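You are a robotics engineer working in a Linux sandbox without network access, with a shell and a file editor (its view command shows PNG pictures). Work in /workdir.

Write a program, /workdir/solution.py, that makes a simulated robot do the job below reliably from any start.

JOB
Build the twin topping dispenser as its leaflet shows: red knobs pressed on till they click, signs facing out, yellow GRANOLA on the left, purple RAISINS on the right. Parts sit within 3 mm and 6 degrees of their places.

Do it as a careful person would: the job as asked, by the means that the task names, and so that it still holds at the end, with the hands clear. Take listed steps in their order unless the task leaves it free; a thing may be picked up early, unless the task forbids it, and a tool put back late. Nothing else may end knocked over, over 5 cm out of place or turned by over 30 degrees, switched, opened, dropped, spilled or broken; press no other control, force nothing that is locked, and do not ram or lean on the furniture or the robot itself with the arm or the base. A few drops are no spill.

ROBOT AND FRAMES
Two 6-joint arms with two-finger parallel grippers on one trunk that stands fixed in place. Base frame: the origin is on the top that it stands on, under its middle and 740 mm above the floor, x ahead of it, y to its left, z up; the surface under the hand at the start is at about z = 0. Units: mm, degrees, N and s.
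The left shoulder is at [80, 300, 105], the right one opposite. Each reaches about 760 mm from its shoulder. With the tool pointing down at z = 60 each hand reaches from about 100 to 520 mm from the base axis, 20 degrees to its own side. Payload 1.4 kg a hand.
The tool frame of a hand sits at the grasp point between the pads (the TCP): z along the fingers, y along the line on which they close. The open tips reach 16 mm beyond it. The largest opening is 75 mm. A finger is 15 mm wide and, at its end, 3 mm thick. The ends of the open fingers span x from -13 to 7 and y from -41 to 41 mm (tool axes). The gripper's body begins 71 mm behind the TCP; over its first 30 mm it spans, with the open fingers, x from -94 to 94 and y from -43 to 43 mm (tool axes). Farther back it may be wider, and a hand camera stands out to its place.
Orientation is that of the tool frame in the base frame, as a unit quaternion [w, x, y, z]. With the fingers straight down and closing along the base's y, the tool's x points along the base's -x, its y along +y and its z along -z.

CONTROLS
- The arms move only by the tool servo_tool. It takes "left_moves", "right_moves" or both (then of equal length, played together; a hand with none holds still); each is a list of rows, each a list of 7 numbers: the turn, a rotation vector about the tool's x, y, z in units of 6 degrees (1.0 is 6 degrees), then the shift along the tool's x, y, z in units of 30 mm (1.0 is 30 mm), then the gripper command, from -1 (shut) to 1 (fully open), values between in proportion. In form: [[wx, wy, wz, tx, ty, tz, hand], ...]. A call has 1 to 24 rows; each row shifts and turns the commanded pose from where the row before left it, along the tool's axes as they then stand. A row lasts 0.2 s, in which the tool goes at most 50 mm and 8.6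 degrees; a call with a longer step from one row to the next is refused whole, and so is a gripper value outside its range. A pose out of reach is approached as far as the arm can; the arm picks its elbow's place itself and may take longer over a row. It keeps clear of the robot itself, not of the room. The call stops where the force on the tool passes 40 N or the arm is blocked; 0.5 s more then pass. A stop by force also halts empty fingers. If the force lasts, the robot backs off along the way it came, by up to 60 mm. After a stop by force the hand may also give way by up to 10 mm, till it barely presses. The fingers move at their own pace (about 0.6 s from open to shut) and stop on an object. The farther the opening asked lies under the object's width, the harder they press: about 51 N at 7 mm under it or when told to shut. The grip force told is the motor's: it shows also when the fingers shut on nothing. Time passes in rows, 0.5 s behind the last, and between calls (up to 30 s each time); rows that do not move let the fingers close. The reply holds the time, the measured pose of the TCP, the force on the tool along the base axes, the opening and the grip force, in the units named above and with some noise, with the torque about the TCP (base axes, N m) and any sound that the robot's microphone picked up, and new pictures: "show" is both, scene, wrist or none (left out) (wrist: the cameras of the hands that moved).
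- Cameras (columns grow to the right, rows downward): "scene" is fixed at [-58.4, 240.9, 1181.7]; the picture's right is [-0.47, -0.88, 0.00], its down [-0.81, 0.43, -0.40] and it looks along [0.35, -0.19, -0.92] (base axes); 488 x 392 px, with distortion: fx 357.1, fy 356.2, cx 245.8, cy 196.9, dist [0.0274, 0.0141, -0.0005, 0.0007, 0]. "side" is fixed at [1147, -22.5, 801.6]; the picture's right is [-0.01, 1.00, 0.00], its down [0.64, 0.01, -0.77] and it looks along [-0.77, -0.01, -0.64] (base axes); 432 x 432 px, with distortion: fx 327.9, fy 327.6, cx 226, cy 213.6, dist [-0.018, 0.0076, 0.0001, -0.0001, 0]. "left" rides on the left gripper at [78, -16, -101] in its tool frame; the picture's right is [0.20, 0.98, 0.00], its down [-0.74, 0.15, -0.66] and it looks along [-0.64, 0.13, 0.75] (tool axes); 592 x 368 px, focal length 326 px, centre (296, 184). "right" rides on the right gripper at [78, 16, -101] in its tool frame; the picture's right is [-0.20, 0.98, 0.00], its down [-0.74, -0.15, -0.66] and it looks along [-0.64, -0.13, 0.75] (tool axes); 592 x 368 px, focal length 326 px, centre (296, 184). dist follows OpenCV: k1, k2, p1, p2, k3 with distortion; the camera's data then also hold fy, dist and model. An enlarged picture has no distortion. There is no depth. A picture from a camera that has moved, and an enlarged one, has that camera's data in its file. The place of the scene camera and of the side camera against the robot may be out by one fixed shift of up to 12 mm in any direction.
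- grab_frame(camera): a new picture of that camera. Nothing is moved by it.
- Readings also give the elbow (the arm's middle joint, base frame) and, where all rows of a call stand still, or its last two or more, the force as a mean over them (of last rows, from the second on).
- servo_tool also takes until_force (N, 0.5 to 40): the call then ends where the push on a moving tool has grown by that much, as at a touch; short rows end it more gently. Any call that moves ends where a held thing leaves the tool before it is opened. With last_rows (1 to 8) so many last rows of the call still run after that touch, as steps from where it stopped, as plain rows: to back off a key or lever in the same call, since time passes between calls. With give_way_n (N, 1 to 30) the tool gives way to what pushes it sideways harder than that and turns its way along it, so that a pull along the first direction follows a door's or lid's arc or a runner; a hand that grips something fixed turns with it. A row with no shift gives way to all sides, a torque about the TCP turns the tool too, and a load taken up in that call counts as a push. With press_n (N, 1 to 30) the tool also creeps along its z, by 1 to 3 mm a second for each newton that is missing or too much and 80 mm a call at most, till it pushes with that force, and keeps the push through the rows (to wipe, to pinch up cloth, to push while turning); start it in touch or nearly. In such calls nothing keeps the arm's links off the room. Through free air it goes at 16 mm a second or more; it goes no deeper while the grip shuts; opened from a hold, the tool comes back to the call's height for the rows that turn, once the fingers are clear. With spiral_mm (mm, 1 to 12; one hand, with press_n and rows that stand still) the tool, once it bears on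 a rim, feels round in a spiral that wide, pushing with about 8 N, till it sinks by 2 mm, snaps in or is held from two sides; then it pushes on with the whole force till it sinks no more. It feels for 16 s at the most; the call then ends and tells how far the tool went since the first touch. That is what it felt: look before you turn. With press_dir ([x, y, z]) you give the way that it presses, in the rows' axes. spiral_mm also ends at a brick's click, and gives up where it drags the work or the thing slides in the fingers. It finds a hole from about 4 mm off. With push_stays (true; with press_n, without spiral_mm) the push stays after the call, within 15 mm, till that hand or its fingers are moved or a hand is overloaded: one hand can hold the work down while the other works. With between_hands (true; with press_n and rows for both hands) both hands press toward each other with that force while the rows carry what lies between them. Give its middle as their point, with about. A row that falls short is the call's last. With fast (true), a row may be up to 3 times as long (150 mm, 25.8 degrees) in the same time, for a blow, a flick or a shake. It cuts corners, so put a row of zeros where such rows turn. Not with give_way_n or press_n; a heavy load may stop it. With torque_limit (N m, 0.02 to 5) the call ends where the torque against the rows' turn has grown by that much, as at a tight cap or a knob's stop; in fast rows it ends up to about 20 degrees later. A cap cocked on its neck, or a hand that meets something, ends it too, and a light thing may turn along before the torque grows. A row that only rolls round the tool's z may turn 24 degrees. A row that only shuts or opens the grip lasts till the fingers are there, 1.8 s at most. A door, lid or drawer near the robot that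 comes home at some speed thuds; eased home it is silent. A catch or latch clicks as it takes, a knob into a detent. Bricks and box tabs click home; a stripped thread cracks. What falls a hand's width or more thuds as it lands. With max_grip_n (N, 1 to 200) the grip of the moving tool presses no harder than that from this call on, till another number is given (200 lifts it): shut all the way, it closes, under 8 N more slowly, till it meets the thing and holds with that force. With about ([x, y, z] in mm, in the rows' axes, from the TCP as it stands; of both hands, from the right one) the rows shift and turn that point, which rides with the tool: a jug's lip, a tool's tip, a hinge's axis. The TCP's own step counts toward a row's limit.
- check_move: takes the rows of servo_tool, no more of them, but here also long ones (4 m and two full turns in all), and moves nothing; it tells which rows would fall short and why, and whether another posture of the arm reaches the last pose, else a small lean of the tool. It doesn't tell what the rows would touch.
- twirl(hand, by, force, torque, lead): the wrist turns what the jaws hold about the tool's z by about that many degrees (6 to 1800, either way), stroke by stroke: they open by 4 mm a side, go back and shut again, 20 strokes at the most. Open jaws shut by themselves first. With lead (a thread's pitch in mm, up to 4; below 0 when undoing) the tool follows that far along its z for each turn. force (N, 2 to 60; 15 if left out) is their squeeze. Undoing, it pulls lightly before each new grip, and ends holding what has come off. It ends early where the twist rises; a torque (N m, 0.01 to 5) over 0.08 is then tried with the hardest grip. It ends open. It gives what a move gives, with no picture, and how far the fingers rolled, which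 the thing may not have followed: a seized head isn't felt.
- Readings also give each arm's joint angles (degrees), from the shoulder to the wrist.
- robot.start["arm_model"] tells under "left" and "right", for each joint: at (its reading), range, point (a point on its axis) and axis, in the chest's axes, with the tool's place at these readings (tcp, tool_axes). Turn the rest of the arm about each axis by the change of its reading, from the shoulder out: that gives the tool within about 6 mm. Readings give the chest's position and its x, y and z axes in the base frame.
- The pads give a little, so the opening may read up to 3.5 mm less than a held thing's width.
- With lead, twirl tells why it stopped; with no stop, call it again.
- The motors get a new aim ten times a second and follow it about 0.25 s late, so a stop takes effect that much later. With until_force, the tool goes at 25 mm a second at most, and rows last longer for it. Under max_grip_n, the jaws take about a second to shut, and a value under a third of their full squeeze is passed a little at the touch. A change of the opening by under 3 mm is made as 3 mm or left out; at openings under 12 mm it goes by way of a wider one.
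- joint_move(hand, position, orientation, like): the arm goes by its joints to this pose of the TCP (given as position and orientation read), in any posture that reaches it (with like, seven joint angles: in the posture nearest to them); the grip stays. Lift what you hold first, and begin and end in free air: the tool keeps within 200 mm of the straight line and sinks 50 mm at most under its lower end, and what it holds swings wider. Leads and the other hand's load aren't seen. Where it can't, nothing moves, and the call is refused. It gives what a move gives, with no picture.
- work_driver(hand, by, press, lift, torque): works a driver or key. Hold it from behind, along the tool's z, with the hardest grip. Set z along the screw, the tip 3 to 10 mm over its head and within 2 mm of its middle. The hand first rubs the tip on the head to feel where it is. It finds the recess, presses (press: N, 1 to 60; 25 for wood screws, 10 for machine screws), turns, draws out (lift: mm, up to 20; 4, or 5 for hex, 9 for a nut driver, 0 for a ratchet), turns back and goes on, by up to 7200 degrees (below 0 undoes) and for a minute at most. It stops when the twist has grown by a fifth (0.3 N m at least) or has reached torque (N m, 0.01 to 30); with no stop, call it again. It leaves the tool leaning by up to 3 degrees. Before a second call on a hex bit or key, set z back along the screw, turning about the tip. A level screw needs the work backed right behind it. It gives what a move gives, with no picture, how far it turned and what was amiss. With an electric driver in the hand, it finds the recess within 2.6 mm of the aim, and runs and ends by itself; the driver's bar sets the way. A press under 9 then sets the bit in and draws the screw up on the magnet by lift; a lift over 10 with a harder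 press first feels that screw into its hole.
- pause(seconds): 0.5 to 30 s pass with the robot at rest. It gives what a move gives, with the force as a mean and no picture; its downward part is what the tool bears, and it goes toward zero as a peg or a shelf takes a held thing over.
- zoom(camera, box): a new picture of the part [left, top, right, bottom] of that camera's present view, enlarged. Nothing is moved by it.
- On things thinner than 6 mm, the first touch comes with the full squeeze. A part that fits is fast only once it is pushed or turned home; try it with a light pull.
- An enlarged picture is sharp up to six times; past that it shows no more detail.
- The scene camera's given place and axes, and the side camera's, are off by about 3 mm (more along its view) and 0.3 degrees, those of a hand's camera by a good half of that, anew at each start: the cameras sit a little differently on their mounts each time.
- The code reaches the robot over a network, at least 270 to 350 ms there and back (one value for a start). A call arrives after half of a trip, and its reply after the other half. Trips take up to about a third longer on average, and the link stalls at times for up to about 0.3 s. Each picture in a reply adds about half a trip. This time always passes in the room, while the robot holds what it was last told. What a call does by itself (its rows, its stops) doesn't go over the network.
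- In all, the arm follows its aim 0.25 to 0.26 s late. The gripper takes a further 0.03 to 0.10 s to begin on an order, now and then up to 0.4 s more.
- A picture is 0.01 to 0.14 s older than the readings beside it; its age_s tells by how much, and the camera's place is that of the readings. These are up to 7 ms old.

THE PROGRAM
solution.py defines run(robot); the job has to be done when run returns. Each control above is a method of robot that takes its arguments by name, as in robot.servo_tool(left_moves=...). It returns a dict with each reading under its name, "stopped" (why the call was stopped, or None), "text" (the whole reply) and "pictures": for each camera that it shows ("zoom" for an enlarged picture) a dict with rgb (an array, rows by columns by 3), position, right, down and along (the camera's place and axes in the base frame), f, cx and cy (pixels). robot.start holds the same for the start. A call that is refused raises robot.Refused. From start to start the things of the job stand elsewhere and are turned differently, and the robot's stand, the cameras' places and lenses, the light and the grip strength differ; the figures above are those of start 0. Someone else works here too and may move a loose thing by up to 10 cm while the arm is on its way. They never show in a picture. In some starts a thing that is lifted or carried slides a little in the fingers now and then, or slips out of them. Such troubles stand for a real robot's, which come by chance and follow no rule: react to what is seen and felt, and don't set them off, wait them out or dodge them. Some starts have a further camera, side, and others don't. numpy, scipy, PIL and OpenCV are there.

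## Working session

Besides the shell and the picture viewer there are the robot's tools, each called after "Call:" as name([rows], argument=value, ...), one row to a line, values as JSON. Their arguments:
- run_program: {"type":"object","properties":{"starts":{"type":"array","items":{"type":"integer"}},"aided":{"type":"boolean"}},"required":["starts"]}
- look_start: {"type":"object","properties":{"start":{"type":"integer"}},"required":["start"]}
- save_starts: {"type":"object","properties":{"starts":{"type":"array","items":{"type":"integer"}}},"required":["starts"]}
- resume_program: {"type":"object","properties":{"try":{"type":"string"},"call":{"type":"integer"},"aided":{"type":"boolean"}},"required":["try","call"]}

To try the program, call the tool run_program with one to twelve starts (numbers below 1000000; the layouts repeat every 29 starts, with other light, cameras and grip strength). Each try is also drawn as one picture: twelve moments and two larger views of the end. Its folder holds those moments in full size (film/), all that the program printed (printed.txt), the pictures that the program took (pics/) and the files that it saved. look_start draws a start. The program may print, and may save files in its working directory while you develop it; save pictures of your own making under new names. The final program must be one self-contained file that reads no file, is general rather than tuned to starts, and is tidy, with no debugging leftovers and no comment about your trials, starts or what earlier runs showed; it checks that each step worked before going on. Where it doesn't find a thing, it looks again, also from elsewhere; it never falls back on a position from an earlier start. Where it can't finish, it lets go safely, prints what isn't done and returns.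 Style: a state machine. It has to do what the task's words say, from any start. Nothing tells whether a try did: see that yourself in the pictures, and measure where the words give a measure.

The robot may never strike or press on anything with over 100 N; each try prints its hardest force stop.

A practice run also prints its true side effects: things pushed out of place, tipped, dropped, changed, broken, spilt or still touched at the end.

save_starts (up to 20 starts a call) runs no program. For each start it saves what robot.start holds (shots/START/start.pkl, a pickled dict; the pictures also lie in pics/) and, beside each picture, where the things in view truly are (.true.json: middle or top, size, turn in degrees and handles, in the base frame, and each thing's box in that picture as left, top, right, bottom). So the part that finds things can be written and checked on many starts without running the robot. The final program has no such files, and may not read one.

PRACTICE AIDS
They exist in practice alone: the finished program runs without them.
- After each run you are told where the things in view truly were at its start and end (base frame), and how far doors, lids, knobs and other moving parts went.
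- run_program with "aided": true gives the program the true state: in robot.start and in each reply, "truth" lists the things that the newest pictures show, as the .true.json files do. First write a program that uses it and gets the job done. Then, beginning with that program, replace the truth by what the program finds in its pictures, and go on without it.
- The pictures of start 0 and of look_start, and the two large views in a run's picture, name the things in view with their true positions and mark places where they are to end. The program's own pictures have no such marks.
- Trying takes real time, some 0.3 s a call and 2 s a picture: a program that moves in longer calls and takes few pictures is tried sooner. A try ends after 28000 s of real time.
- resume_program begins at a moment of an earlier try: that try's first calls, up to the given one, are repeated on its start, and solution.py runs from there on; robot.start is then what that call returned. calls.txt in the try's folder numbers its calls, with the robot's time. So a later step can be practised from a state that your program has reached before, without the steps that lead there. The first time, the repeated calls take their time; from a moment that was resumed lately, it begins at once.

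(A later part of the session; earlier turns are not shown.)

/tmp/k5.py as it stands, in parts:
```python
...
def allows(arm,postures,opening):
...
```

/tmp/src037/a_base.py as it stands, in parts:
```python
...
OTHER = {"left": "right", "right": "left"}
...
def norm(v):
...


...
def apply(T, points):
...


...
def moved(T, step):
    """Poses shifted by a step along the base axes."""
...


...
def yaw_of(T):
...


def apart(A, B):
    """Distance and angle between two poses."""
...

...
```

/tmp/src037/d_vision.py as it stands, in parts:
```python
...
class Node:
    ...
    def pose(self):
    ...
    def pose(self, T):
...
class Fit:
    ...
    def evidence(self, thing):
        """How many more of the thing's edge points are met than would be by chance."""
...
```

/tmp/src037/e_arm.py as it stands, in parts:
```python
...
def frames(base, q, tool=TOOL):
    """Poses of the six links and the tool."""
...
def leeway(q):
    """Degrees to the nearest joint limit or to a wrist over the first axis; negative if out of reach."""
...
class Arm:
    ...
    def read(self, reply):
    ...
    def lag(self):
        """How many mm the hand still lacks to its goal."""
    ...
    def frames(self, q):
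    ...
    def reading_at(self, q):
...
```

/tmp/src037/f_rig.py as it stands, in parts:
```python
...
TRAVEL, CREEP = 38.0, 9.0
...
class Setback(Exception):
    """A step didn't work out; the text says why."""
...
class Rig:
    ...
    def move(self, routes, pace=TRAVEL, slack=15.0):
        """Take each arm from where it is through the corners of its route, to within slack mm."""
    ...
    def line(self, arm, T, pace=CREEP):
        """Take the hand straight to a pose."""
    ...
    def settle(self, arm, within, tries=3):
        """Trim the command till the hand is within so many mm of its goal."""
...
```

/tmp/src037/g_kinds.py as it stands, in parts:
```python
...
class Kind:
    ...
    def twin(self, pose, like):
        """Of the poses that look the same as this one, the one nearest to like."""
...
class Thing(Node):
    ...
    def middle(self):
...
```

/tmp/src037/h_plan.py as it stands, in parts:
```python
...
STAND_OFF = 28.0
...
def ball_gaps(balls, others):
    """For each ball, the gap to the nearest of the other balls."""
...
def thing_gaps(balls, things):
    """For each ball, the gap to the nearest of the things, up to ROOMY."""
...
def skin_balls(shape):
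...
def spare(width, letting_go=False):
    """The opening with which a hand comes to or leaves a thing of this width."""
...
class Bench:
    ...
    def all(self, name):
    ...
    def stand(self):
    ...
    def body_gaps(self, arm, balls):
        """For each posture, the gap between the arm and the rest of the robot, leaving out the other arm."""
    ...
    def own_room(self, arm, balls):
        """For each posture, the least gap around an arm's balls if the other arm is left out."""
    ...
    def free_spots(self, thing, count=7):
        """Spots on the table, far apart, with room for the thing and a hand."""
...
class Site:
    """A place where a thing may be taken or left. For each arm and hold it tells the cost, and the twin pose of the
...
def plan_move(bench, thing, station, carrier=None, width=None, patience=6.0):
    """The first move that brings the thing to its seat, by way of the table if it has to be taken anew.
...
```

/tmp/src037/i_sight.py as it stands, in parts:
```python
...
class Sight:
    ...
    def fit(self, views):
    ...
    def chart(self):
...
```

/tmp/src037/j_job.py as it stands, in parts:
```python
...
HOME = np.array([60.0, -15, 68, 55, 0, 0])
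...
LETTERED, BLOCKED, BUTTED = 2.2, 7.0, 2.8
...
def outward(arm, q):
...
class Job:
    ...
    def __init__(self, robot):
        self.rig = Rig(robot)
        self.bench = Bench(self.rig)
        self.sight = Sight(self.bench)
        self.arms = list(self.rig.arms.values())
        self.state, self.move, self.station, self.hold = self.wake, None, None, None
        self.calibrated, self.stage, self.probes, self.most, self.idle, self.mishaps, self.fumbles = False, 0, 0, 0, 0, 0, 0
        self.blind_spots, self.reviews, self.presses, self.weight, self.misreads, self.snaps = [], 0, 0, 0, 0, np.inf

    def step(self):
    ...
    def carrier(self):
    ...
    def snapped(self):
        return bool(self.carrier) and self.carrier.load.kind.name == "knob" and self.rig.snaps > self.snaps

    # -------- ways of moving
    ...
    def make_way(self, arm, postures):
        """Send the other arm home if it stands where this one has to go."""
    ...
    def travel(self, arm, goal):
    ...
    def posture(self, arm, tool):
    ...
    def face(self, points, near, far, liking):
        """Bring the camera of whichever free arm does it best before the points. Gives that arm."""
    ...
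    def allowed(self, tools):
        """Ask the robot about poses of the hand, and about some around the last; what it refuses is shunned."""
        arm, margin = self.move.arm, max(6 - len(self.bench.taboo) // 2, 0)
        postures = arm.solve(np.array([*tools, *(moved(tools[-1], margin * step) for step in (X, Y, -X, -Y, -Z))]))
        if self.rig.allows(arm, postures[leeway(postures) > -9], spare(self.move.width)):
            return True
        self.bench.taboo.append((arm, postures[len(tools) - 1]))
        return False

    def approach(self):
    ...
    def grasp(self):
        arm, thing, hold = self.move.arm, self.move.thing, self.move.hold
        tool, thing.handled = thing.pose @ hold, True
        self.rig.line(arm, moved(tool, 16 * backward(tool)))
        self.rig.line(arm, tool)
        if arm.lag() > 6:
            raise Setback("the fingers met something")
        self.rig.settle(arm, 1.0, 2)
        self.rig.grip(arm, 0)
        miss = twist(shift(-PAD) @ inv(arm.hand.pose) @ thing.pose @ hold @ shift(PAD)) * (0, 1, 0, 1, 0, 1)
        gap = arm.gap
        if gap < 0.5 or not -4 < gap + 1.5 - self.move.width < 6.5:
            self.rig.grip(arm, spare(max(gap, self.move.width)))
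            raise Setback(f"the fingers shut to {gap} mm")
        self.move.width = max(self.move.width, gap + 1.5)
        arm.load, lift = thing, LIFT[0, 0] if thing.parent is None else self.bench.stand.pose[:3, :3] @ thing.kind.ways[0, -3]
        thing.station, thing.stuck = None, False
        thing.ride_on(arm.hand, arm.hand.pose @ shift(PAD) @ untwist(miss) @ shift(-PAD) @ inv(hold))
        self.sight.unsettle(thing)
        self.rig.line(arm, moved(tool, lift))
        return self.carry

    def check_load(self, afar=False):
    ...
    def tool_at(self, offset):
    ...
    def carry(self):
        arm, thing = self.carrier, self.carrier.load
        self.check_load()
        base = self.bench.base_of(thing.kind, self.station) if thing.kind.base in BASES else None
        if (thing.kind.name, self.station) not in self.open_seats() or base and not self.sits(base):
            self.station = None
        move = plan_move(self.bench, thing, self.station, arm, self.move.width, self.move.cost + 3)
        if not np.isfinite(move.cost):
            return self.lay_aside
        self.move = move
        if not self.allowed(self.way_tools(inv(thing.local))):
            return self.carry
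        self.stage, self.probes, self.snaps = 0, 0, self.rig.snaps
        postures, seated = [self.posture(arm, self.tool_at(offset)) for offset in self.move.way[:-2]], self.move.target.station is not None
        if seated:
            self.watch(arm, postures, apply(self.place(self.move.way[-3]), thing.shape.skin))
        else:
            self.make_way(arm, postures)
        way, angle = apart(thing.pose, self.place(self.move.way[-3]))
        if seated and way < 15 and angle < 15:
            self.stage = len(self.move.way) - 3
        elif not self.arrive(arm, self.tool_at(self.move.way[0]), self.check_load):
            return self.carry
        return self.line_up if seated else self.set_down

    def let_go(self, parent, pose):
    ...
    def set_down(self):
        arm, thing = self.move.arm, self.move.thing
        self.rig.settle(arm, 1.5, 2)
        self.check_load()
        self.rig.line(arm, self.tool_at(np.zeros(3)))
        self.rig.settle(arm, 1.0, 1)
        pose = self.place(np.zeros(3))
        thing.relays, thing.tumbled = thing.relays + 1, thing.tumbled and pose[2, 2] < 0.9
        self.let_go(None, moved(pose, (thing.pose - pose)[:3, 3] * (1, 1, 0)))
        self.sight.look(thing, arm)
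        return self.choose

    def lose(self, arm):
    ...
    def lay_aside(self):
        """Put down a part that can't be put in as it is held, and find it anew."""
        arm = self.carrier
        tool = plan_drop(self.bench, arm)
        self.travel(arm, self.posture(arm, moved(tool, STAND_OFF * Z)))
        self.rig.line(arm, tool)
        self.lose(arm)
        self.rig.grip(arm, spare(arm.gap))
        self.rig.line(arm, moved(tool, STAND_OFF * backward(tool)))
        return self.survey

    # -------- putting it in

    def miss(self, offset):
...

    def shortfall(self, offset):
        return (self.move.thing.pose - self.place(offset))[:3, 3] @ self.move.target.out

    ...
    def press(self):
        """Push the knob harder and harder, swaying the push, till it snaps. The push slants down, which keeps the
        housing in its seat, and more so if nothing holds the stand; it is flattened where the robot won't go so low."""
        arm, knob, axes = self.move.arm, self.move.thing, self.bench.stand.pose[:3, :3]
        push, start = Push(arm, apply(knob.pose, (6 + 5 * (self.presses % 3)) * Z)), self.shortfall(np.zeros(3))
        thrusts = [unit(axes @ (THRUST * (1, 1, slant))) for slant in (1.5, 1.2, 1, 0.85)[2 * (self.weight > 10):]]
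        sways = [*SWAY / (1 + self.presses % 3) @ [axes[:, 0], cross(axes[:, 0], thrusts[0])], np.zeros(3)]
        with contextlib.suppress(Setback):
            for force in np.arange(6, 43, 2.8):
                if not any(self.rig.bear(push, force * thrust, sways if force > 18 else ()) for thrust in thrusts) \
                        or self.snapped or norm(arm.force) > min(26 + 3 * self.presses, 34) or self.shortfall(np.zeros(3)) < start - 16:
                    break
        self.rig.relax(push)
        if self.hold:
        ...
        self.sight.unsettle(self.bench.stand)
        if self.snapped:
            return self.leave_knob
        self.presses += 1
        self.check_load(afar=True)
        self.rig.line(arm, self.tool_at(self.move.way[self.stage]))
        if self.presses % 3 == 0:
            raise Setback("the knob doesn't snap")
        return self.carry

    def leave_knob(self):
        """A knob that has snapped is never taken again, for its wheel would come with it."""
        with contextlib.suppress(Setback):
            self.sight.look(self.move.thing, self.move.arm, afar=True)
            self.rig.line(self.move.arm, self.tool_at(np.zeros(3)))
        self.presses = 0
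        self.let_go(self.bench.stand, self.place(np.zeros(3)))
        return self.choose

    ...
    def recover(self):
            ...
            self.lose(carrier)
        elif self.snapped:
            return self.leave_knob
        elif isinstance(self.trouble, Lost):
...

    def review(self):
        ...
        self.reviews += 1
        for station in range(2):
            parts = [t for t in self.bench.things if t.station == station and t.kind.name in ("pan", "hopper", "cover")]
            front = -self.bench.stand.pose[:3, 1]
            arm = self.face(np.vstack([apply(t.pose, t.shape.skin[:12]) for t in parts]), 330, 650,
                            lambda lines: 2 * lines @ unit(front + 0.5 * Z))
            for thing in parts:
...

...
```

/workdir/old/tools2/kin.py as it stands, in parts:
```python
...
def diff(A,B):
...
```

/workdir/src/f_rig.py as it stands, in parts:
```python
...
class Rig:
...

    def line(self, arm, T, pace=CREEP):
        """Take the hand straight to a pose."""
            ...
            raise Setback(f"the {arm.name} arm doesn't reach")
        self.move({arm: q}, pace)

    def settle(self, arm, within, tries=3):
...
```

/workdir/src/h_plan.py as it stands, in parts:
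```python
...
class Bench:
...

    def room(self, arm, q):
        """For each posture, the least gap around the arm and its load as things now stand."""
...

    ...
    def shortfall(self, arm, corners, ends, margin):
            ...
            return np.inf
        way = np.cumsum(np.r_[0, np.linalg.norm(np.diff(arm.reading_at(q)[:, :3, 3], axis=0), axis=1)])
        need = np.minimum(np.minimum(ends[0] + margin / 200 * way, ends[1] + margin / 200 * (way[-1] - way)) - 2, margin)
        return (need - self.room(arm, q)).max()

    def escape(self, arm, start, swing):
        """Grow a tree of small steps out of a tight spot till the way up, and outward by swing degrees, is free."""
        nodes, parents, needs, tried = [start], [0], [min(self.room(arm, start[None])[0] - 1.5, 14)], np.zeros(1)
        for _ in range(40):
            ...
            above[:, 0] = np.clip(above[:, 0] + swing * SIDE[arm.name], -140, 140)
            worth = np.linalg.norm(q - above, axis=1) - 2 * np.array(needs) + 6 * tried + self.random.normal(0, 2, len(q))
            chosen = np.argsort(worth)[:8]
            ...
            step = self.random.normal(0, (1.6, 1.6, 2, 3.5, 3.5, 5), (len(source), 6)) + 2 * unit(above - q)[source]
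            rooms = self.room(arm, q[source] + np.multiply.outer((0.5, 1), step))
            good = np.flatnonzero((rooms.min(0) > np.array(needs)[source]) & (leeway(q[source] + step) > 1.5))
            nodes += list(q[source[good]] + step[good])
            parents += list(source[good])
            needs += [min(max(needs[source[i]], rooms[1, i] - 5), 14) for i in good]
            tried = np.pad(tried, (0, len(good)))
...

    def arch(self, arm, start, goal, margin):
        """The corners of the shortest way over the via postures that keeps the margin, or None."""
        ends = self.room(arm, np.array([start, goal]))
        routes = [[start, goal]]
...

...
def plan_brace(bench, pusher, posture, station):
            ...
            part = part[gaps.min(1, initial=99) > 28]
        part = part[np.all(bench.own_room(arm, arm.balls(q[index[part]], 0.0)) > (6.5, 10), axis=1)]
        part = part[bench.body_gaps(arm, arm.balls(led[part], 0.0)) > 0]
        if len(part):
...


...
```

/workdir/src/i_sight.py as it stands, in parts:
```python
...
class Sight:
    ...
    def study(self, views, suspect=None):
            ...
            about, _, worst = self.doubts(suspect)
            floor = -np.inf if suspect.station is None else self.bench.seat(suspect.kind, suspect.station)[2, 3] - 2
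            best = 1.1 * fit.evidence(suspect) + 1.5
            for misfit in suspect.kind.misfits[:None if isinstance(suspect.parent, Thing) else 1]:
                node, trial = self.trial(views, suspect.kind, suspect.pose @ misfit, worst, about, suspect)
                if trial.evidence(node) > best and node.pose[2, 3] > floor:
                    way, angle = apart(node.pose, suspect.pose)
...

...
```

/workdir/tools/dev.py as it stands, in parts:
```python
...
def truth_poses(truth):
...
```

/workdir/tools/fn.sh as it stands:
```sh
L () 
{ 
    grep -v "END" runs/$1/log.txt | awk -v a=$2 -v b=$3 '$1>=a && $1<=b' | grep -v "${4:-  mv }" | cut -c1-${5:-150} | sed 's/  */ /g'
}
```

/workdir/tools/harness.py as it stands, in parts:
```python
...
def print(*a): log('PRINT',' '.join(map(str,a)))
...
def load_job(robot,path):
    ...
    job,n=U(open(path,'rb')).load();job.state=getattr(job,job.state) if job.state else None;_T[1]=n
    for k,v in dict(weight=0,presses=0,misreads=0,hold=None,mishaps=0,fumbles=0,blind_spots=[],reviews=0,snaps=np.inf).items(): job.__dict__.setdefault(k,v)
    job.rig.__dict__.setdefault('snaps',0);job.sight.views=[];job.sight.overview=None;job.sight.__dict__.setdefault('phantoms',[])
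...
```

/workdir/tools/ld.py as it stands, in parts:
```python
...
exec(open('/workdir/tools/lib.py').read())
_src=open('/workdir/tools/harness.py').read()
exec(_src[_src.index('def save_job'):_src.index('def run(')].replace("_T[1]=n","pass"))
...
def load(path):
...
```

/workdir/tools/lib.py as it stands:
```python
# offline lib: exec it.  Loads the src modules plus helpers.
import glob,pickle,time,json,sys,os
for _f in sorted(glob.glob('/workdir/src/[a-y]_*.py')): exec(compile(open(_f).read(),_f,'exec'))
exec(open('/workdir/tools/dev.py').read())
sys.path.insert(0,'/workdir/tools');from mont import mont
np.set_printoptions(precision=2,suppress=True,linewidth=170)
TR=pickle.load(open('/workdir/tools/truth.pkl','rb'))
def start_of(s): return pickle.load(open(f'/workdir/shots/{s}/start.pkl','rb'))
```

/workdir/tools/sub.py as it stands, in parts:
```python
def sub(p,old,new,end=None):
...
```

```bash
cd /workdir; cat src/g_kinds.py; cat tools/fake.py
```

```text
# ---------------------------------------------------------------- how each kind of part is held and put in

PAD = np.array([-2.0, 0.0, 8.0])


def pinch(point, axis, width, cost=0.0, depth=PAD[2]):
    """Holds (tool pose in the part, width, cost) that close along an axis on a point, from all around that axis."""
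    axis = unit(axis)
    first = unit(cross(axis, X if abs(axis[2]) > 0.9 else Z))
    frame = axes_pose(point, first, axis, cross(first, axis))
    return [(frame @ flip @ lean @ shift(-PAD[0], 0, -depth), width, cost) for flip in turns(Z, 2) for lean in turns(Y, 40)]


def pushes(point, lowest, cost):
    """Holds in which the fingertips, a little apart, stand before a point to push it along y."""
    finger = FINGER_BALLS + (0, NARROWEST / 2, 0, 0)
    holds = []
    for lean, side, roll in itertools.product(range(0, 61, 15), range(-60, 61, 20), turns(Z, 8)):
        tool = turn(X, 180 + lean) @ turn(Y, side) @ roll
        x, y, z, r = carry(tool, np.vstack([finger, finger * (1, -1, 1, 1)])).T
        rise = lowest - (z - r).min()
        first = np.argmax(np.where(z + rise - r < 2 * point[2] - lowest, y + r, -np.inf))
        holds.append((moved(tool, (point[0] - x[first], point[1] - 1 - y[first] - r[first], rise)), 0.0, cost))
    return holds


def shallow(point, axis, width, face, cost):
    """Holds that close along an axis on a flat thing and reach almost through to its far face, at point."""
    holds = []
    for tool, _, _ in pinch(point, axis, width):
        tips = carry(tool, FINGER_BALLS * (1, 0, 1, 1))
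        first = tips[np.argmin(tips[:, :3] @ face - tips[:, 3])]
        holds += [(moved(tool, point + first[3] * face - first[:3]), width, cost)] * int(tool[:3, 2] @ face < -0.75)
    return holds


def downward(heights, drops=(0,)):
    """Ways straight down, one for each height at which the part may be let go."""
    return [[(0, 0, h) for h in (*heights, drop)] for drop in drops]


SIGNS, BASES = ("granola", "raisins"), ("housing", "hopper")
HALF_TURN = turn(Z, 180)
LOOKALIKES = {"stand": [HALF_TURN], "pan": [HALF_TURN], "housing": [turn(Z, 90)], "wheel": [HALF_TURN],
              "hopper": list(turns(Z, 4)[1:])}
UPSIDE_DOWN = {"housing": [hinged((0, 0, 20), axis, 180) for axis in (X, unit(X + Y))]}

PLAY = {"pan": (2.2, 7, 4), "chute": (1.5, 1.5, 5), "housing": (2, 2, 4), "wheel": (1.8, 1.4, 4), "knob": (1.3, 4, 1.3),
        "hopper": (2, 2, 4), "granola": (1.3, 2, 4), "raisins": (1.3, 2, 4), "cover": (2.4, 2.4, 4)}
THRUST = np.array([0, 1, -0.55])
FALLS = {"pan": [(182.9, 0)], "chute": [(180, 0), (76.2, 0)], "housing": [(180, 0), (90, 0), (0, 90)], "wheel": [(-58, 0)],
         "knob": [(61, 0), (180, 0)], "hopper": [(180, 0), (-90, 0), (0, 90), (0, -90), (96, 0)],
         "granola": [(90, 0), (-90, 0)], "raisins": [(90, 0), (-90, 0)], "cover": [(151, 0), (180, 0)]}
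SPINS = {"chute": Z, "knob": Z, "wheel": Y}
WEIGHTS = {"hopper": 1.3, "granola": 0.1, "raisins": 0.1}
CLARITY = {"hopper": 0.64, "leaflet": 0.8}
LEANS = {"pan": hinged((0, 52, 0), X, -1.8), **dict.fromkeys(SIGNS, hinged((0, 2, 0), X, 4))}
MISFITS = {"pan": [shift(0, -4, 0), shift(0, -9, 0), shift(0, 3, 0) @ hinged((0, -52, 0), X, 4.4),
                   shift(3.5, 0, 0) @ hinged((-37, 0, 0), Y, -4.3), shift(-3.5, 0, 0) @ hinged((37, 0, 0), Y, 4.3)],
           "wheel": [shift(0, 0, 4), shift(0, 0, 9), turn(Y, 20), turn(Y, 40)],
           **dict.fromkeys(SIGNS, [shift(0, 0, 12), shift(0, 0, 25)])}


class Kind:
    """Each way lists offsets from the seat: those where the part is lined up, one just inside the base part,
    and the one where it is let go."""

    def __init__(self, name, shape, symmetry=None, holds=(), seat=None, base=None, ways=()):
        self.name, self.shape, self.seat, self.base = name, shape, seat, base
        self.symmetry = np.eye(4)[None] if symmetry is None else symmetry
        self.looks = [np.eye(4)] + LOOKALIKES.get(name, [])
        self.misfits = [np.eye(4)] + MISFITS.get(name, [shift(0, 0, 4), shift(0, 0, 9)])
        self.weight, self.lean, self.clarity = WEIGHTS.get(name, 0.5), LEANS.get(name, np.eye(4)), CLARITY.get(name, 1)
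        self.ways = np.array(ways, float)
        rests = [turn(X, a) @ turn(Y, b) for a, b in [(0, 0), *FALLS.get(name, [])]]
        self.rests = [moved(R, -Z * apply(R, shape.hull)[:, 2].min()) for R in rests]
        self.perches = self.rests[:2 if name == "knob" else 1]
        self.delivered = moved(self.rests[0], 4 * Z * (name in SIGNS))
        twins = {min(map(tuple, (self.symmetry @ hold[0] + 1e-4).round(1).reshape(-1, 16))): hold for hold in holds}
        self.holds = list(twins.values())
        self.play, self.spin = np.array(PLAY.get(name, (1, 1, 1))), SPINS.get(name, np.zeros(3))
        self.pushes = [] if name != "pan" else pushes((0, shape.lower[1], 14), 8, 0) \
            + [h for x in (-28, 28) for h in pushes((x, -54.4, 14), 8, 4)]
        self.lead = shape.skin[shape.skin[:, 2] < 26]

    def period(self, rest):
        """The turn on the table after which the thing looks the same again."""
        return 360 / np.isclose((rest @ self.symmetry @ inv(rest))[:, 2, 2], 1).sum()

    def twin(self, pose, like):
        """Of the poses that look the same as this one, the one nearest to like."""
        twins = pose @ self.symmetry
        best = twins[np.argmax((twins[:, :3, :3] * like[:3, :3]).sum((1, 2)))]
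        return best @ turn(self.spin * rotvec(inv(best) @ like))


def make_kinds():
    quarters = turns(Z, 4)[:, :3, :3]
    pan = pinch((0, -65.5, 16), X, 27.2, 0, 10) + pinch((0, 53.2, 13), Y, 2.4, 1, 10) \
        + [h for x in (-38.8, 38.8) for y in (0, -37) for h in pinch((x, y, 14), X, 2.4, 1 - y / 37, 10)] \
        + [h for x in (-24, 24) for h in pinch((x, -53.2, 13), Y, 2.4, 2, 10)]
    housing = pinch((0, 0, 28), X, 58) + pinch((0, 0, 22), Y, 58, 1) + pinch((27.5, 0, 33), X, 3, 4) \
        + [h for x in (-15, 15) for h in pinch((x, 27.5, 34), Y, 3, 6, 10)]
    wheel = pinch((0, 0, 17), X, 24.6) + pinch((9.25, 0, 16), Y, 44, 2, 10) + pinch((0, -41, 0), X, 10, 1.5)
    hopper = [h for R in quarters for y in (-27, 0, 27) for h in pinch(R @ (46.75, y, 94), R @ X, 2.5, abs(y) / 15)]
    sign = pinch((0, 0, 33), Y, 4, 0.5, 11) + pinch((0, 0, 32), X, 50, 0, 11) \
        + [h for side in (1, -1) for h in shallow(np.array([0, -1.4 * side, 29]), X, 50, side * Y, 3)]
    cover = [h for a in range(0, 90, 18) for h in pinch((0, 0, 23), turn(Z, a)[:3, 0], 23.4, 0, 9)]
    along_wall = [[(0, -11, 42), (0, -0.2, 29), (0, -0.2, 20.5), (0, 0.6, drop)] for drop in (14, 17, 20)]
    signs = [Kind(name, sign_shape(tint), None, sign, shift(0, -50.7, 195), "hopper", along_wall)
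             for name, tint in zip(SIGNS, ("yellow", "purple"))]
    under_shelf = [[(x, y, z), (0, short, z), (0, short, 10), (0, short, drop), (0, end, drop)]
                   for x, y in ((0, -87), (-120, -25), (120, -25)) for z in (18, 40)
                   for short, end, drop in ((-8, 1.5, 0.7), (-20, -17, 1.5))]
    kinds = [
        Kind("stand", stand_shape()), Kind("rack", rack_shape(), turns(Z, 2)), Kind("leaflet", leaflet_shape()),
        Kind("pan", pan_shape(), None, pan, shift(0, -18.7, 9.8), None, under_shelf),
        Kind("chute", chute_shape(), turns(Z, 24), pinch((0, 0, 33), X, 57) + pinch((0, 0, 17), X, 43.4, 2), shift(0, 0, 57.4), None,
             downward((62, 31, 23), (0, 8, 12, 16))),
        Kind("housing", housing_shape(), turns(Z, 2), housing, shift(0, 0, 95.4), None, downward((32, 16, 6), (0, 3))),
        Kind("wheel", wheel_shape(), turns(Y, 6), wheel, shift(0, 0, 127.6), "housing", downward((44, 19.5, 7), (0, 3))),
        Kind("knob", knob_shape(), turns(Z, 24), pinch((0, 0, 22), X, 40.8) + pinch((0, 0, 22), X, 40.8, 5, 12),
             shift(0, -38.5, 127.6) @ ALONG_Y, "wheel", [[(0, -y, 0) for y in (32, 18, 9, 4)]]),
        Kind("hopper", hopper_shape(), None, hopper, shift(0, 0, 127.6), "housing", downward((34, 11.5, 2))),
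        *signs,
        Kind("cover", cover_shape(), turns(Z, 4), cover, shift(0, 0, 226.6), "hopper", downward((24, 10, 3), (0, 2)))]
    return {kind.name: kind for kind in kinds}


STOCK = {"leaflet": 1, "stand": 1, "pan": 2, "wheel": 2, "knob": 2, "granola": 1, "raisins": 1, "rack": 1, "housing": 2,
         "cover": 2, "chute": 2, "hopper": 2}
STEPS = (("pan", "pan"), ("chute", "chute"), ("housing", "housing"), ("wheel", "wheel"), ("knob", "knob"),
         ("hopper", "hopper"), SIGNS, ("cover", "cover"))


class Thing(Node):
    """A thing that lies on the table, rides in a hand, or sits at a station of the stand."""

    def __init__(self, kind, pose):
        super().__init__(pose, shape=kind.shape)
        self.kind, self.station, self.relays, self.looks, self.votes = kind, None, 0, kind.looks, 0
        self.handled = self.fell = self.tumbled = self.unread = self.proven = self.stuck = False

    def lie_at(self, pose):
        self.ride_on(None, pose)
        self.tumbled, self.unread = pose[2, 2] < 0.9, self.kind.name in SIGNS
        self.looks, self.votes = self.kind.looks + UPSIDE_DOWN.get(self.kind.name, []) * self.fell, 0

    def ride_on(self, parent, pose):
        self.parent = parent
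        self.pose = pose

    @property
    def carried(self):
        return self.parent is not None and not isinstance(self.parent, Thing)

    @property
    def middle(self):
        return apply(self.pose, self.shape.middle)
# fake.py "layouts" [skip kinds...] : run the state machine on an ideal robot with perfect sight
exec(open('/workdir/tools/lib.py').read())
import traceback
from scipy.spatial.transform import Rotation as Rot
_K=make_kinds();make_kinds=lambda:_K
FRICTION=FRICTION*.01
for _k in _K.values(): _k.weight=0
VERB=os.environ.get('V')
class Fake:
    class Refused(Exception): pass
    def __init__(s,n):
        s.start=start_of(n);s.t=0;s.T={h:quaternion_pose(s.start[h+'_position'],s.start[h+'_orientation']) for h in SIDE};s.gap={h:75. for h in SIDE}
    def reply(s,text=''):
        r=dict(text=text,stopped=None)
        for h in SIDE:
            x,y,z,w=Rot.from_matrix(s.T[h][:3,:3]).as_quat();r.update({h+'_position':s.T[h][:3,3].copy(),h+'_orientation':[w,x,y,z],h+'_finger_gap':s.gap[h],h+'_wrist_force':[0,0,0]})
        return r
    def check_move(s,**k):
        for rows in k.values(): assert len(rows)<=24 and np.isfinite(rows).all()
        return s.reply()
    def servo_tool(s,**k):
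        for h in SIDE:
            rows=k.get(h+'_moves')
            if rows:
                assert len(rows)<=24 and np.isfinite(rows).all()
                for r in rows:
                    assert norm(r[:3])*6<=8.6 and norm(r[3:6])*30<=50 and abs(r[6])<=1
                    s.T[h]=s.T[h]@untwist(np.r_[np.multiply(r[:3],6),np.multiply(r[3:6],30)])
                a=s.job.rig.arms[h];s.gap[h]=(rows[-1][6]+1)*37.5
                if s.gap[h]==0 and (a.load or s.job.state.__name__=='grasp'): s.gap[h]=max(s.job.move.width-1,2.)
                n=len(rows)
        s.t+=n*.2+.9
        return s.reply('heard: snap' if s.job.state.__name__=='press' else '')
class F:
    def evidence(s,t): return 99
Sight.look=lambda s,*a,**k:F()
Sight.lettering=lambda s,v,t:(-1,20)
Sight.reconsider=lambda s,v,t:setattr(t,'fell',False);Sight.convinces=lambda s,t:True;Rig.view=lambda *a:None
def survey(job):
    b=job.bench
    for arm in job.arms:
        goal=outward(arm,ASIDE if arm.load is None else HOME)
        if norm(arm.goal-goal)>1: job.travel(arm,goal)
    if not b.things:
        for k,T in truth_poses(TR[job.n]): job.sight.add(b.kinds[k],T)
        y=(b.all('cover')[0].pose[1,3]+b.all('cover')[1].pose[1,3])/2;job.sight.add(b.kinds['leaflet'],flat(558,y,-90))
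        ys=[t.middle[1] for t in b.things];c=b.chart;g=np.moveaxis(np.indices(c.SIZE),0,-1)*c.CELL+c.LOW
        c.cells=np.uint8(np.where((g[...,0]<760)&(g[...,0]>-60)&(g[...,1]>min(ys)-110)&(g[...,1]<max(ys)+110),1,2));c.measure()
        while 'knob' in job.sight.missing():
            t=Thing(b.kinds['knob'],np.eye(4));sp=min(b.free_spots(t),key=lambda p:norm(p-(200,min(ys)+150)));job.sight.add(t.kind,flat(*sp,0))
        for t in b.things: t.proven=True
        for arm in job.arms: job.travel(arm,outward(arm,HOME))
    for t in b.lost[:]: job.sight.add(t.kind,flat(*t.pose[:2,3],yaw_of(t.pose))@t.kind.rests[0]);t.proven=True
    if job.carrier: return job.carry if job.fumbles<3 else job.lay_aside
    return job.choose
Job.survey=survey
_print=print;out=[]
def print(*a):
    t=' '.join(map(str,a))
    if not re.match(r'\w+ \d: \[|lettering',t): out.append('<'+t+'>')
_note=Job.note
def note(s,e):
    if not isinstance(e,Setback): _print(traceback.format_exc()[-700:]);raise SystemExit
    _note(s,e)
Job.note=note
def simulate(n):
    r=Fake(n);job=r.job=Job(r);job.n=n;job.sight.views=[None];t0=time.process_time();out.clear()
    while job.state:
        name=job.state.__name__;m=job.move
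        if VERB: _print(name,m and (m.thing.kind.name,m.arm.name,job.station,round(m.cost,1)))
        if name in('release','leave_knob','set_down','shove'): out.append(dict(release='',leave_knob='' if job.hold else 'U',set_down='R',shove='P')[name]+m.thing.kind.name[:3]+m.arm.name[0].upper()+'%.0f'%m.cost)
        if name=='recover': pickle.dump(([(t.kind.name,t.pose,t.station) for t in job.bench.things]),open('/tmp/fake%d.pkl'%n,'wb'))
        job.step()
    _print(n,'t%d cpu%d'%(r.t,time.process_time()-t0),' '.join(k for k,_ in itertools.groupby(out))[:900],flush=True)
if __name__=='__main__':
    STEPS=tuple(s for s in STEPS if s[0] not in sys.argv[2:])
    for n in eval(sys.argv[1]): simulate(n)
```

```bash
cd /workdir; cat > /tmp/e1.py <<'EOF'
exec(open('/workdir/tools/sub.py').read())
# 1 silent snap
sub('f','''    def line(self, arm, T, pace=CREEP):''','''    def line(self, arm, T, pace=CREEP, slack=15.0):''')
sub('f','''        self.move({arm: q}, pace)
''','''        self.move({arm: q}, pace, slack)
''')
sub('j','''        if self.snapped:
            return self.leave_knob
        self.presses += 1
        self.check_load(afar=True)
''','''        self.presses += 1
        return self.leave_knob if self.snapped else self.try_knob

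    def try_knob(self):
        """A snap may go unheard: a knob that stands a light pull twice, with a new press between, is fast.
        One that comes off is lined up anew."""
        arm, way = self.move.arm, self.move.way
        self.check_load(afar=True)
        self.rig.line(arm, self.tool_at(way[self.stage]), slack=40)
        if arm.lag() > BLOCKED:
            self.tugs += 1
            self.rig.line(arm, self.tool_at(way[-1]))
            return self.leave_knob if self.snapped else self.brace
        self.tugs = 0
''','''        if self.presses % 3 == 0:''')
sub('j','''        return bool(self.carrier) and self.carrier.load.kind.name == "knob" and self.rig.snaps > self.snaps
''','''        return bool(self.carrier) and self.carrier.load.kind.name == "knob" and (self.rig.snaps > self.snaps or self.tugs > 1)
''')
sub('j','''        self.presses = 0
        self.let_go(''','''        self.presses = self.tugs = 0
        self.let_go(''')
sub('j','''        elif self.snapped:
            return self.leave_knob''','''        elif self.snapped or carrier and self.tugs:
            return self.leave_knob''')
sub('j','''        self.blind_spots, self.reviews, self.presses, self.weight, self.misreads, self.snaps = [], 0, 0, 0, 0, np.inf
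''','''        self.blind_spots, self.reviews, self.misreads = [], 0, 0
        self.presses, self.tugs, self.weight, self.snaps = 0, 0, 0, np.inf
''')
sub('j','''        self.stage, self.probes, self.snaps = 0, 0, self.rig.snaps
''','''        self.stage, self.probes, self.tugs, self.snaps = 0, 0, 0, self.rig.snaps
''')
sub('j','''        self.travel(arm, self.posture(arm, moved(tool, STAND_OFF * Z)))
        self.rig.line(arm, tool)
        self.lose(arm)
''','''        try:
            self.travel(arm, self.posture(arm, moved(tool, STAND_OFF * Z)))
            self.rig.line(arm, tool)
        except Setback:
            if apart(arm.hand.pose, tool)[0] > 90:
                raise
            arm.goal, arm.jolted, tool = arm.q, False, arm.hand.pose
        self.lose(arm)
''')
# 2 other arm in the way of a check
sub('j','''        if self.rig.allows(arm, postures[leeway(postures) > -9], spare(self.move.width)):
            return True
        self.bench.taboo.append((arm, postures[len(tools) - 1]))
        return False
''','''        reached = postures[leeway(postures) > -9]
        self.make_way(arm, reached)
        if len(self.bench.taboo) > 16 or self.rig.allows(arm, reached, spare(self.move.width)):
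            return True
        self.bench.taboo.append((arm, postures[len(tools) - 1]))
        if len(self.bench.taboo) % 4 == 0:
            self.travel(arm, outward(arm, HOME))
        return False
''')
# 3 rooms
sub('h','''    def room(self, arm, q):''','''    def rooms(self, arm, q):
        """For each posture, the least gaps from the arm and its load to the things, to the body and to the other arm."""
        balls = arm.balls(q, arm.opening if arm.load is None else arm.gap)
        other = self.rig.arms[OTHER[arm.name]]
        if arm.load is not None:
            balls = np.concatenate([carry(arm.frames(q)[..., 6, :, :] @ arm.load.local, skin_balls(arm.load.shape)), balls], -2)
        return np.stack([self.table_gaps(arm, balls), self.body_gaps(arm, balls),
                         ball_gaps(balls[..., ::2, :], other.balls(other.q, other.gap)[::2]).min(-1) - 15], -1)

    def room(self, arm, q):
        return self.rooms(arm, q).min(-1)

    def table_gaps(self, arm, balls):
        """For each posture, the gap between an arm's balls and the table with all that stands on it."""
        gaps = np.minimum(thing_gaps(balls, [t for t in self.things if t is not arm.load]), balls[..., 2] - balls[..., 3])
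        return np.minimum(gaps, np.maximum(self.chart.gaps(balls) + 15, 12)).min(-1)

''','''    def shortfall(self''')
sub('h','''        way = np.cumsum(np.r_[0, np.linalg.norm(np.diff(arm.reading_at(q)[:, :3, 3], axis=0), axis=1)])
        need =''','''        way = np.cumsum(np.r_[0, np.linalg.norm(np.diff(arm.reading_at(q)[:, :3, 3], axis=0), axis=1)])[:, None]
        need =''')
sub('h','''        return (need - self.room(arm, q)).max()''','''        return (need - self.rooms(arm, q)).max()''')
sub('h','''[min(self.room(arm, start[None])[0] - 1.5, 14)], np.zeros(1)''','''[np.minimum(self.rooms(arm, start[None])[0] - 1.5, 14)], np.zeros(1)''')
sub('h','''- 2 * np.array(needs) + 6''','''- 2 * np.min(needs, axis=1) + 6''')
sub('h','''            rooms = self.room(arm, q[source] + np.multiply.outer((0.5, 1), step))
            good = np.flatnonzero((rooms.min(0) > np.array(needs)[source]) & (leeway(q[source] + step) > 1.5))''','''            rooms = self.rooms(arm, q[source] + np.multiply.outer((0.5, 1), step))
            good = np.flatnonzero((rooms > np.array(needs)[source]).all((0, 2)) & (leeway(q[source] + step) > 1.5))''')
sub('h','''            needs += [min(max(needs[source[i]], rooms[1, i] - 5), 14) for i in good]''','''            needs += [np.clip(rooms[1, i] - 5, needs[source[i]], 14) for i in good]''')
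sub('h','''        ends = self.room(arm, np.array([start, goal]))''','''        ends = self.rooms(arm, np.array([start, goal]))''')
sub('h','''        part = part[np.all(bench.own_room(arm, arm.balls(q[index[part]], 0.0)) > (6.5, 10), axis=1)]
''','''        balls = arm.balls(q[index[part]], 0.0)
        part = part[np.all(np.minimum(bench.table_gaps(arm, balls), bench.body_gaps(arm, balls)) > (6.5, 10), axis=1)]
''')
# 4 review
sub('i','''            floor = -np.inf if suspect.station is None else self.bench.seat(suspect.kind, suspect.station)[2, 3] - 2
            best = 1.1 * fit.evidence(suspect) + 1.5
            for misfit in suspect.kind.misfits[:None if isinstance(suspect.parent, Thing) else 1]:
                node, trial = self.trial(views, suspect.kind, suspect.pose @ misfit, worst, about, suspect)
''','''            floor, best = -np.inf, 1.1 * fit.evidence(suspect) + 1.5
            guesses = [suspect.pose @ misfit for misfit in suspect.kind.misfits[:None if isinstance(suspect.parent, Thing) else 1]]
            if suspect.station is not None:
                seat = suspect.kind.twin(self.bench.seat(suspect.kind, suspect.station), suspect.pose)
                floor, guesses = seat[2, 3] - 2, guesses + [seat]
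            for guess in guesses:
                node, trial = self.trial(views, suspect.kind, guess, worst, about, suspect)
''')
sub('j','''        for station in range(2):
            parts = [t for t in self.bench.things if t.station == station and t.kind.name in ("pan", "hopper", "cover")]
            front = -self.bench.stand.pose[:3, 1]
            arm = self.face(np.vstack([apply(t.pose, t.shape.skin[:12]) for t in parts]), 330, 650,
''','''        for (names, near), station in itertools.product(((("hopper", "cover"), 300), (("pan",), 220)), range(2)):
            parts = [t for t in self.bench.things if t.station == station and t.kind.name in names]
            front = -self.bench.stand.pose[:3, 1]
            arm = self.face(np.vstack([apply(t.pose, t.shape.skin[:12]) for t in parts]), near, near + 320,
''')
# 5 grasp
sub('j','''        if arm.lag() > 6:
            raise Setback("the fingers met something")
        self.rig.settle(arm, 1.0, 2)
''','''        self.rig.settle(arm, 1.0, 1)
        if arm.lag() > 5:
            raise Setback("the fingers met something")
        self.rig.settle(arm, 1.0, 1)
''')
sub('tools/harness.py','dict(weight=0,','dict(tugs=0,weight=0,')
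EOF
python /tmp/e1.py; grep -n "own_room" src/* tools/*.py | head; sed -n '/def press/,/def leave_knob/p' src/j_job.py
```

```text
    def press(self):
        """Push the knob harder and harder, swaying the push, till it snaps. The push slants down, which keeps the
        housing in its seat, and more so if nothing holds the stand; it is flattened where the robot won't go so low."""
        arm, knob, axes = self.move.arm, self.move.thing, self.bench.stand.pose[:3, :3]
        push, start = Push(arm, apply(knob.pose, (6 + 5 * (self.presses % 3)) * Z)), self.shortfall(np.zeros(3))
        thrusts = [unit(axes @ (THRUST * (1, 1, slant))) for slant in (1.5, 1.2, 1, 0.85)[2 * (self.weight > 10):]]
        sways = [*SWAY / (1 + self.presses % 3) @ [axes[:, 0], cross(axes[:, 0], thrusts[0])], np.zeros(3)]
        with contextlib.suppress(Setback):
            for force in np.arange(6, 43, 2.8):
                if not any(self.rig.bear(push, force * thrust, sways if force > 18 else ()) for thrust in thrusts) \
                        or self.snapped or norm(arm.force) > min(26 + 3 * self.presses, 34) or self.shortfall(np.zeros(3)) < start - 16:
                    break
        self.rig.relax(push)
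        if self.hold:
            self.rig.relax(self.hold)
            self.rig.line(self.hold.arm, moved(self.hold.arm.frames(self.hold.rest)[6], STAND_OFF * Z))
        self.sight.unsettle(self.bench.stand)
        self.presses += 1
        return self.leave_knob if self.snapped else self.try_knob

    def try_knob(self):
        """A snap may go unheard: a knob that stands a light pull twice, with a new press between, is fast.
        One that comes off is lined up anew."""
        arm, way = self.move.arm, self.move.way
        self.check_load(afar=True)
        self.rig.line(arm, self.tool_at(way[self.stage]), slack=40)
        if arm.lag() > BLOCKED:
            self.tugs += 1
            self.rig.line(arm, self.tool_at(way[-1]))
            return self.leave_knob if self.snapped else self.brace
        self.tugs = 0
        if self.presses % 3 == 0:
            raise Setback("the knob doesn't snap")
        return self.carry

    def leave_knob(self):
```

```bash
cd /workdir; cat tools/ld.py; . tools/fn.sh; grep -n "no hand" runs/037_start45/log.txt; L 037_start45 380 560 "  mv \|look\|proof" 140 | head -50
```

```text
# offline: exec it; load(path) gives a job from a pickle with current sources
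exec(open('/workdir/tools/lib.py').read())
_src=open('/workdir/tools/harness.py').read()
exec(_src[_src.index('def save_job'):_src.index('def run(')].replace("_T[1]=n","pass"))
import io
class R:
    class Refused(Exception): pass
def load(path):
    class U(pickle.Unpickler): pass
    sys.modules.setdefault('solution',sys.modules['__main__'])
    return load_job(R(),path)
def log(*a): print(*a)
def load_look(run,n):
    job=load(f'/workdir/runs/{run}/look{int(n):03d}.pkl');data,suspect=job.looked
    views=[View(dict(rgb=cv2.imdecode(j,1),f=f,cx=c[0],cy=c[1]),job.rig.cameras[name],job.rig.blockers(name)) for name,j,f,c in data]
    return job,views,suspect
275: 455.5 c242 PRINT choose: no hand can bring the chute to its place
298: 499.7 c261 PRINT choose: no hand can bring the chute to its place
320: 538.5 c278 PRINT choose: no hand can bring the chute to its place
 382.1 c195 == inspect pan left st 1 cost 1.3 w 4 [-120.0 -25.0 40.0] [0.0 1.5 0.7] cpu 48
 382.1 c198 PRINT pan 1: [ 0.1 -0.2 -0.1 0.4 -0.7 0.5] TRUE [ 1.3 -0.1 0.4] yaw 0 tilt 0
 382.1 c198 == choose cpu 49
 382.1 c200 == approach chute left st 0 cost 1.6 w 57 [ 0.0 0.0 62.0] [ 0.0 0.0 16.0] cpu 50
 404.8 c209 FOLLOW 0.26>0.30 [1.8 0.6]
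 409.6 c211 == grasp chute left st 0 cost 1.6 w 57 [ 0.0 0.0 62.0] [ 0.0 0.0 16.0] cpu 51
 418.7 c217 == carry chute left st 0 cost 1.6 w 57 [ 0.0 0.0 62.0] [ 0.0 0.0 16.0] cpu 51
 440.6 c225 == line_up chute left st 0 cost 2.2 w 57 [ 0.0 0.0 62.0] [ 0.0 0.0 16.0] cpu 52
 441.7 c229 miss [ 0.0 0.0 62.0] 1.75 [ 0.2 0.2 0.0 -2.6 2.4 2.7] Terr [ 0.4 0.7 -0.2] tilt 1/0 yaw -12/-0
 441.7 c229 == line_up chute left st 0 cost 2.2 w 57 [ 0.0 0.0 62.0] [ 0.0 0.0 16.0] cpu 53
 446.7 c234 miss [ 0.0 0.0 31.0] 0.26 [ 0.2 0.2 0.0 0.0 0.4 -0.3] Terr [-0.3 0.2 -0.2] tilt 1/0 yaw -13/0
 446.7 c234 == insert chute left st 0 cost 2.2 w 57 [ 0.0 0.0 62.0] [ 0.0 0.0 16.0] cpu 53
 452.6 c237 == release chute left st 0 cost 2.2 w 57 [ 0.0 0.0 62.0] [ 0.0 0.0 16.0] cpu 53
 455.5 c239 == inspect chute left st 0 cost 2.2 w 57 [ 0.0 0.0 62.0] [ 0.0 0.0 16.0] cpu 53
 455.5 c242 PRINT chute 0: [-0.1 -0.1 0.0 -1.0 0.9 -0.0] TRUE [-1. 1.7 -0.4] yaw -43 tilt 0
 455.5 c242 == choose cpu 54
 455.5 c242 PRINT choose: no hand can bring the chute to its place
 455.5 c242 == recover chute left st 1 cost inf w 57 [ 0.0 0.0 62.0] [0.0 0.0 0.0] cpu 55
 455.5 c242 == survey cpu 55
 480.7 c256 == choose cpu 56
 480.7 c256 == confirm cpu 56
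 499.7 c260 RATE chute 0.60
 499.7 c260 RATE chute 0.60
 499.7 c260 RATE chute 0.31
 499.7 c260 RATE chute 0.25
 499.7 c260 RATE chute 0.35
 499.7 c260 RATE chute 0.33
 499.7 c260 RATE chute 0.24
 499.7 c260 RATE chute 0.34
 499.7 c260 RATE chute 0.20
 499.7 c260 RATE chute 0.25
 499.7 c260 RATE chute 0.20
 499.7 c261 RATE chute 0.60
 499.7 c261 == choose cpu 60
 499.7 c261 PRINT choose: no hand can bring the chute to its place
 499.7 c261 == recover chute left st 1 cost inf w 57 [ 0.0 0.0 62.0] [0.0 0.0 0.0] cpu 61
 499.7 c261 == survey cpu 61
 518.8 c273 == choose cpu 62
 518.8 c273 == confirm cpu 62
 538.5 c277 RATE chute 0.65
 538.5 c277 RATE chute 0.65
 538.5 c277 RATE chute 0.65
 538.5 c277 RATE chute 0.33
 538.5 c277 RATE chute 0.24
 538.5 c277 RATE chute 0.22
 538.5 c277 RATE chute 0.25
 538.5 c277 RATE chute 0.21
 538.5 c277 RATE chute 0.20
 538.5 c277 RATE chute 0.17
 538.5 c277 RATE chute 0.22
```

```bash
cd /workdir; cat > /tmp/q.py <<'EOF'
exec(open('/workdir/tools/ld.py').read())
job=load('runs/037_start45/job242.pkl');b=job.bench
for t in b.things: print(t.kind.name,t.middle.round(),round(yaw_of(t.pose)),t.station)
c=[t for t in b.all('chute') if t.station is None][0]
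src=Site(b,c,c.kind.holds,c.pose);seat=Site(b,c,c.kind.holds,station=1)
print(np.sort(src.cost,1)[:,:6].round(1));print(np.sort(seat.cost,1)[:,:6].round(1))
m=plan_move(b,c,1);print(m.cost)
print(b.free_spots(c))
EOF
python /tmp/q.py; . tools/fn.sh; L 037_start45 538 700 "  mv \|look\|proof\|RATE\|miss" 140 | head -30
```

```text
leaflet [661. -42. 129.] -89 None
stand [206.  34.  54.] 4 None
pan [274.  11.  21.] 4 1
pan [142.   3.  21.] 3 0
wheel [ 479. -123.   20.] -101 None
wheel [487. -32.  20.] -95 None
knob [207. 197.  14.] 0 None
knob [ 272. -219.   15.] -1 None
granola [ 326. -118.   22.] -110 None
raisins [ 375. -135.   22.] -110 None
rack [ 351. -126.    7.] -109 None
housing [ 203. -368.   20.] 139 None
housing [444. 102.  20.] 97 None
cover [ 419. -287.   15.] 80 None
cover [457. 199.  15.] -1 None
chute [139.  30.  77.] -25 0
chute [150. 281.  19.] -1 None
hopper [ 500. -507.   53.] 28 None
hopper [629. 337.  53.] -52 None
[[inf inf inf inf inf inf]
 [inf inf inf inf inf inf]]
[[1.7 2.1 2.3 3.4 4.  inf]
 [1.8 1.9 2.7 3.9 5.6 inf]]
inf
[array([400.,   0.]), array([ 220., -120.]), array([320., 200.]), array([260., 280.]), array([ 300., -440.]), array([360., 300.]), array([ 300., -320.])]
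 538.5 c278 == choose cpu 66
 538.5 c278 PRINT choose: no hand can bring the chute to its place
 538.5 c278 == recover chute left st 1 cost inf w 57 [ 0.0 0.0 62.0] [0.0 0.0 0.0] cpu 68
 538.5 c278 == survey cpu 68
 558.9 c290 == choose cpu 68
 558.9 c290 == confirm cpu 68
 577.7 c295 == choose cpu 72
 577.7 c296 TEXT left hand would fall short: row 10, 11, 12, 13, 14, 15, 16, 17, 18, 19, 20, 21, 22, 23, 24 (row 10: the arm would meet the 
 577.7 c297 TEXT left hand would fall short: row 11, 12, 13, 14, 15, 16, 17, 18, 19, 20, 21, 22, 23, 24 (row 11: the arm would meet the othe
 577.7 c297 == approach knob left st None relay cost 0.0 w 41 [ 0.0 0.0 20.0] [0.0 0.0 0.0] cpu 78
 613.8 c308 == grasp knob left st None relay cost 0.0 w 41 [ 0.0 0.0 20.0] [0.0 0.0 0.0] cpu 79
 620.7 c312 == carry knob left st None relay cost 0.0 w 42 [ 0.0 0.0 20.0] [0.0 0.0 0.0] cpu 79
 634.3 c318 == set_down knob left st None relay cost 0.0 w 42 [ 0.0 0.0 20.0] [0.0 0.0 0.0] cpu 80
 641.0 c324 == choose cpu 80
 641.0 c326 TEXT right hand would fall short: row 14, 15, 16, 17, 18, 19, 20, 21, 22, 23, 24 (row 14: the arm would meet the other arm; shor
 641.0 c326 == approach chute right st 1 relay cost 14.7 w 57 [ 0.0 0.0 20.0] [0.0 0.0 0.0] cpu 83
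 672.3 c337 == grasp chute right st 1 relay cost 14.7 w 57 [ 0.0 0.0 20.0] [0.0 0.0 0.0] cpu 84
 681.5 c343 == carry chute right st 1 relay cost 14.7 w 57 [ 0.0 0.0 20.0] [0.0 0.0 0.0] cpu 84
 689.2 c348 == line_up chute right st 1 cost 6.6 w 57 [ 0.0 0.0 62.0] [ 0.0 0.0 16.0] cpu 84
 690.3 c351 == line_up chute right st 1 cost 6.6 w 57 [ 0.0 0.0 62.0] [ 0.0 0.0 16.0] cpu 84
 698.0 c359 == insert chute right st 1 cost 6.6 w 57 [ 0.0 0.0 62.0] [ 0.0 0.0 16.0] cpu 85
```

```bash
cd /workdir; grep -n "ADD\|FORGET" runs/037_start45/log.txt | cut -c1-120 | head -30; cat > /tmp/q.py <<'EOF'
exec(open('/workdir/tools/lib.py').read())
for n in range(29):
    L=[(k,T[:2,3].round()) for k,T in truth_poses(TR[n]) if k not in('stand','rack') and np.hypot(T[0,3]-60,abs(T[1,3])-300)<150]
    print(n,[(k,tuple(p),round(np.hypot(p[0]-60,abs(p[1])-300))) for k,p in L])
EOF
python /tmp/q.py | sed 's/np.float64//g'
```

```text
5:   9.3 c11   ADD leaflet [662.1 -41.3 129.1] 1.22 
6:   9.3 c11   ADD stand [207.8  33.6  54.0] 0.88 
7:   9.3 c11   ADD pan [388.5 349.0  10.8] 1.26 
8:   9.3 c11   ADD pan [ 300.6 -495.3   10.7] 1.24 
9:   9.3 c11   ADD wheel [ 478.2 -123.3   20.3] 1.25 
10:   9.3 c11   ADD wheel [486.2 -32.6  20.3] 1.21 
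11:   9.3 c11   ADD knob [207.6 196.4  14.5] 1.48 
12:   9.3 c11   ADD knob [ 272.9 -218.0   14.5] 1.33 
13:   9.3 c11   ADD granola [ 326.4 -118.3   22.0] 1.28 
14:   9.3 c11   ADD raisins [ 378.6 -135.7   22.0] 1.44 
15:   9.3 c11   ADD rack [ 349.8 -128.5    6.6] 1.01 
16:   9.3 c11   ADD housing [ 204.1 -366.6   20.0] 1.43 
17:   9.3 c11   ADD housing [442.5 101.7  20.0] 1.31 
18:   9.3 c11   ADD cover [ 418.8 -286.1   15.5] 1.46 
19:   9.3 c11   ADD cover [455.6 198.4  15.5] 1.37 
20:   9.3 c11   ADD chute [ 143.7 -159.8   19.0] 1.23 
21:   9.3 c11   ADD chute [152.0 279.3  19.0] 1.18 
22:   9.3 c11   ADD hopper [ 499.6 -504.7   53.0] 0.83 
23:   9.3 c11   ADD hopper [627.9 335.7  53.0] 0.83 
0 [('knob', ((138.0), (177.0)), 146)]
1 []
2 [('housing', ((156.0), (-331.0)), 101)]
3 [('chute', ((185.0), (254.0)), 133)]
4 [('chute', ((165.0), (-281.0)), 107)]
5 [('chute', ((34.0), (157.0)), 145)]
6 [('housing', ((170.0), (207.0)), 144), ('housing', ((106.0), (-436.0)), 144)]
7 [('chute', ((2.0), (-167.0)), 145), ('housing', ((203.0), (-276.0)), 145)]
8 []
9 [('housing', ((158.0), (-370.0)), 120)]
10 []
11 []
12 [('housing', ((199.0), (339.0)), 144), ('knob', ((145.0), (251.0)), 98)]
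13 [('chute', ((149.0), (189.0)), 142)]
14 [('housing', ((92.0), (443.0)), 147)]
15 [('chute', ((199.0), (274.0)), 141), ('chute', ((129.0), (-186.0)), 133)]
16 [('chute', ((153.0), (296.0)), 93)]
17 [('chute', ((202.0), (282.0)), 143)]
18 [('housing', ((153.0), (-357.0)), 109)]
19 [('housing', ((153.0), (-269.0)), 98)]
20 []
21 [('chute', ((168.0), (241.0)), 123)]
22 []
23 [('pan', ((203.0), (327.0)), 146)]
24 []
25 [('chute', ((154.0), (384.0)), 126)]
26 [('chute', ((154.0), (-216.0)), 126)]
27 []
28 []
```

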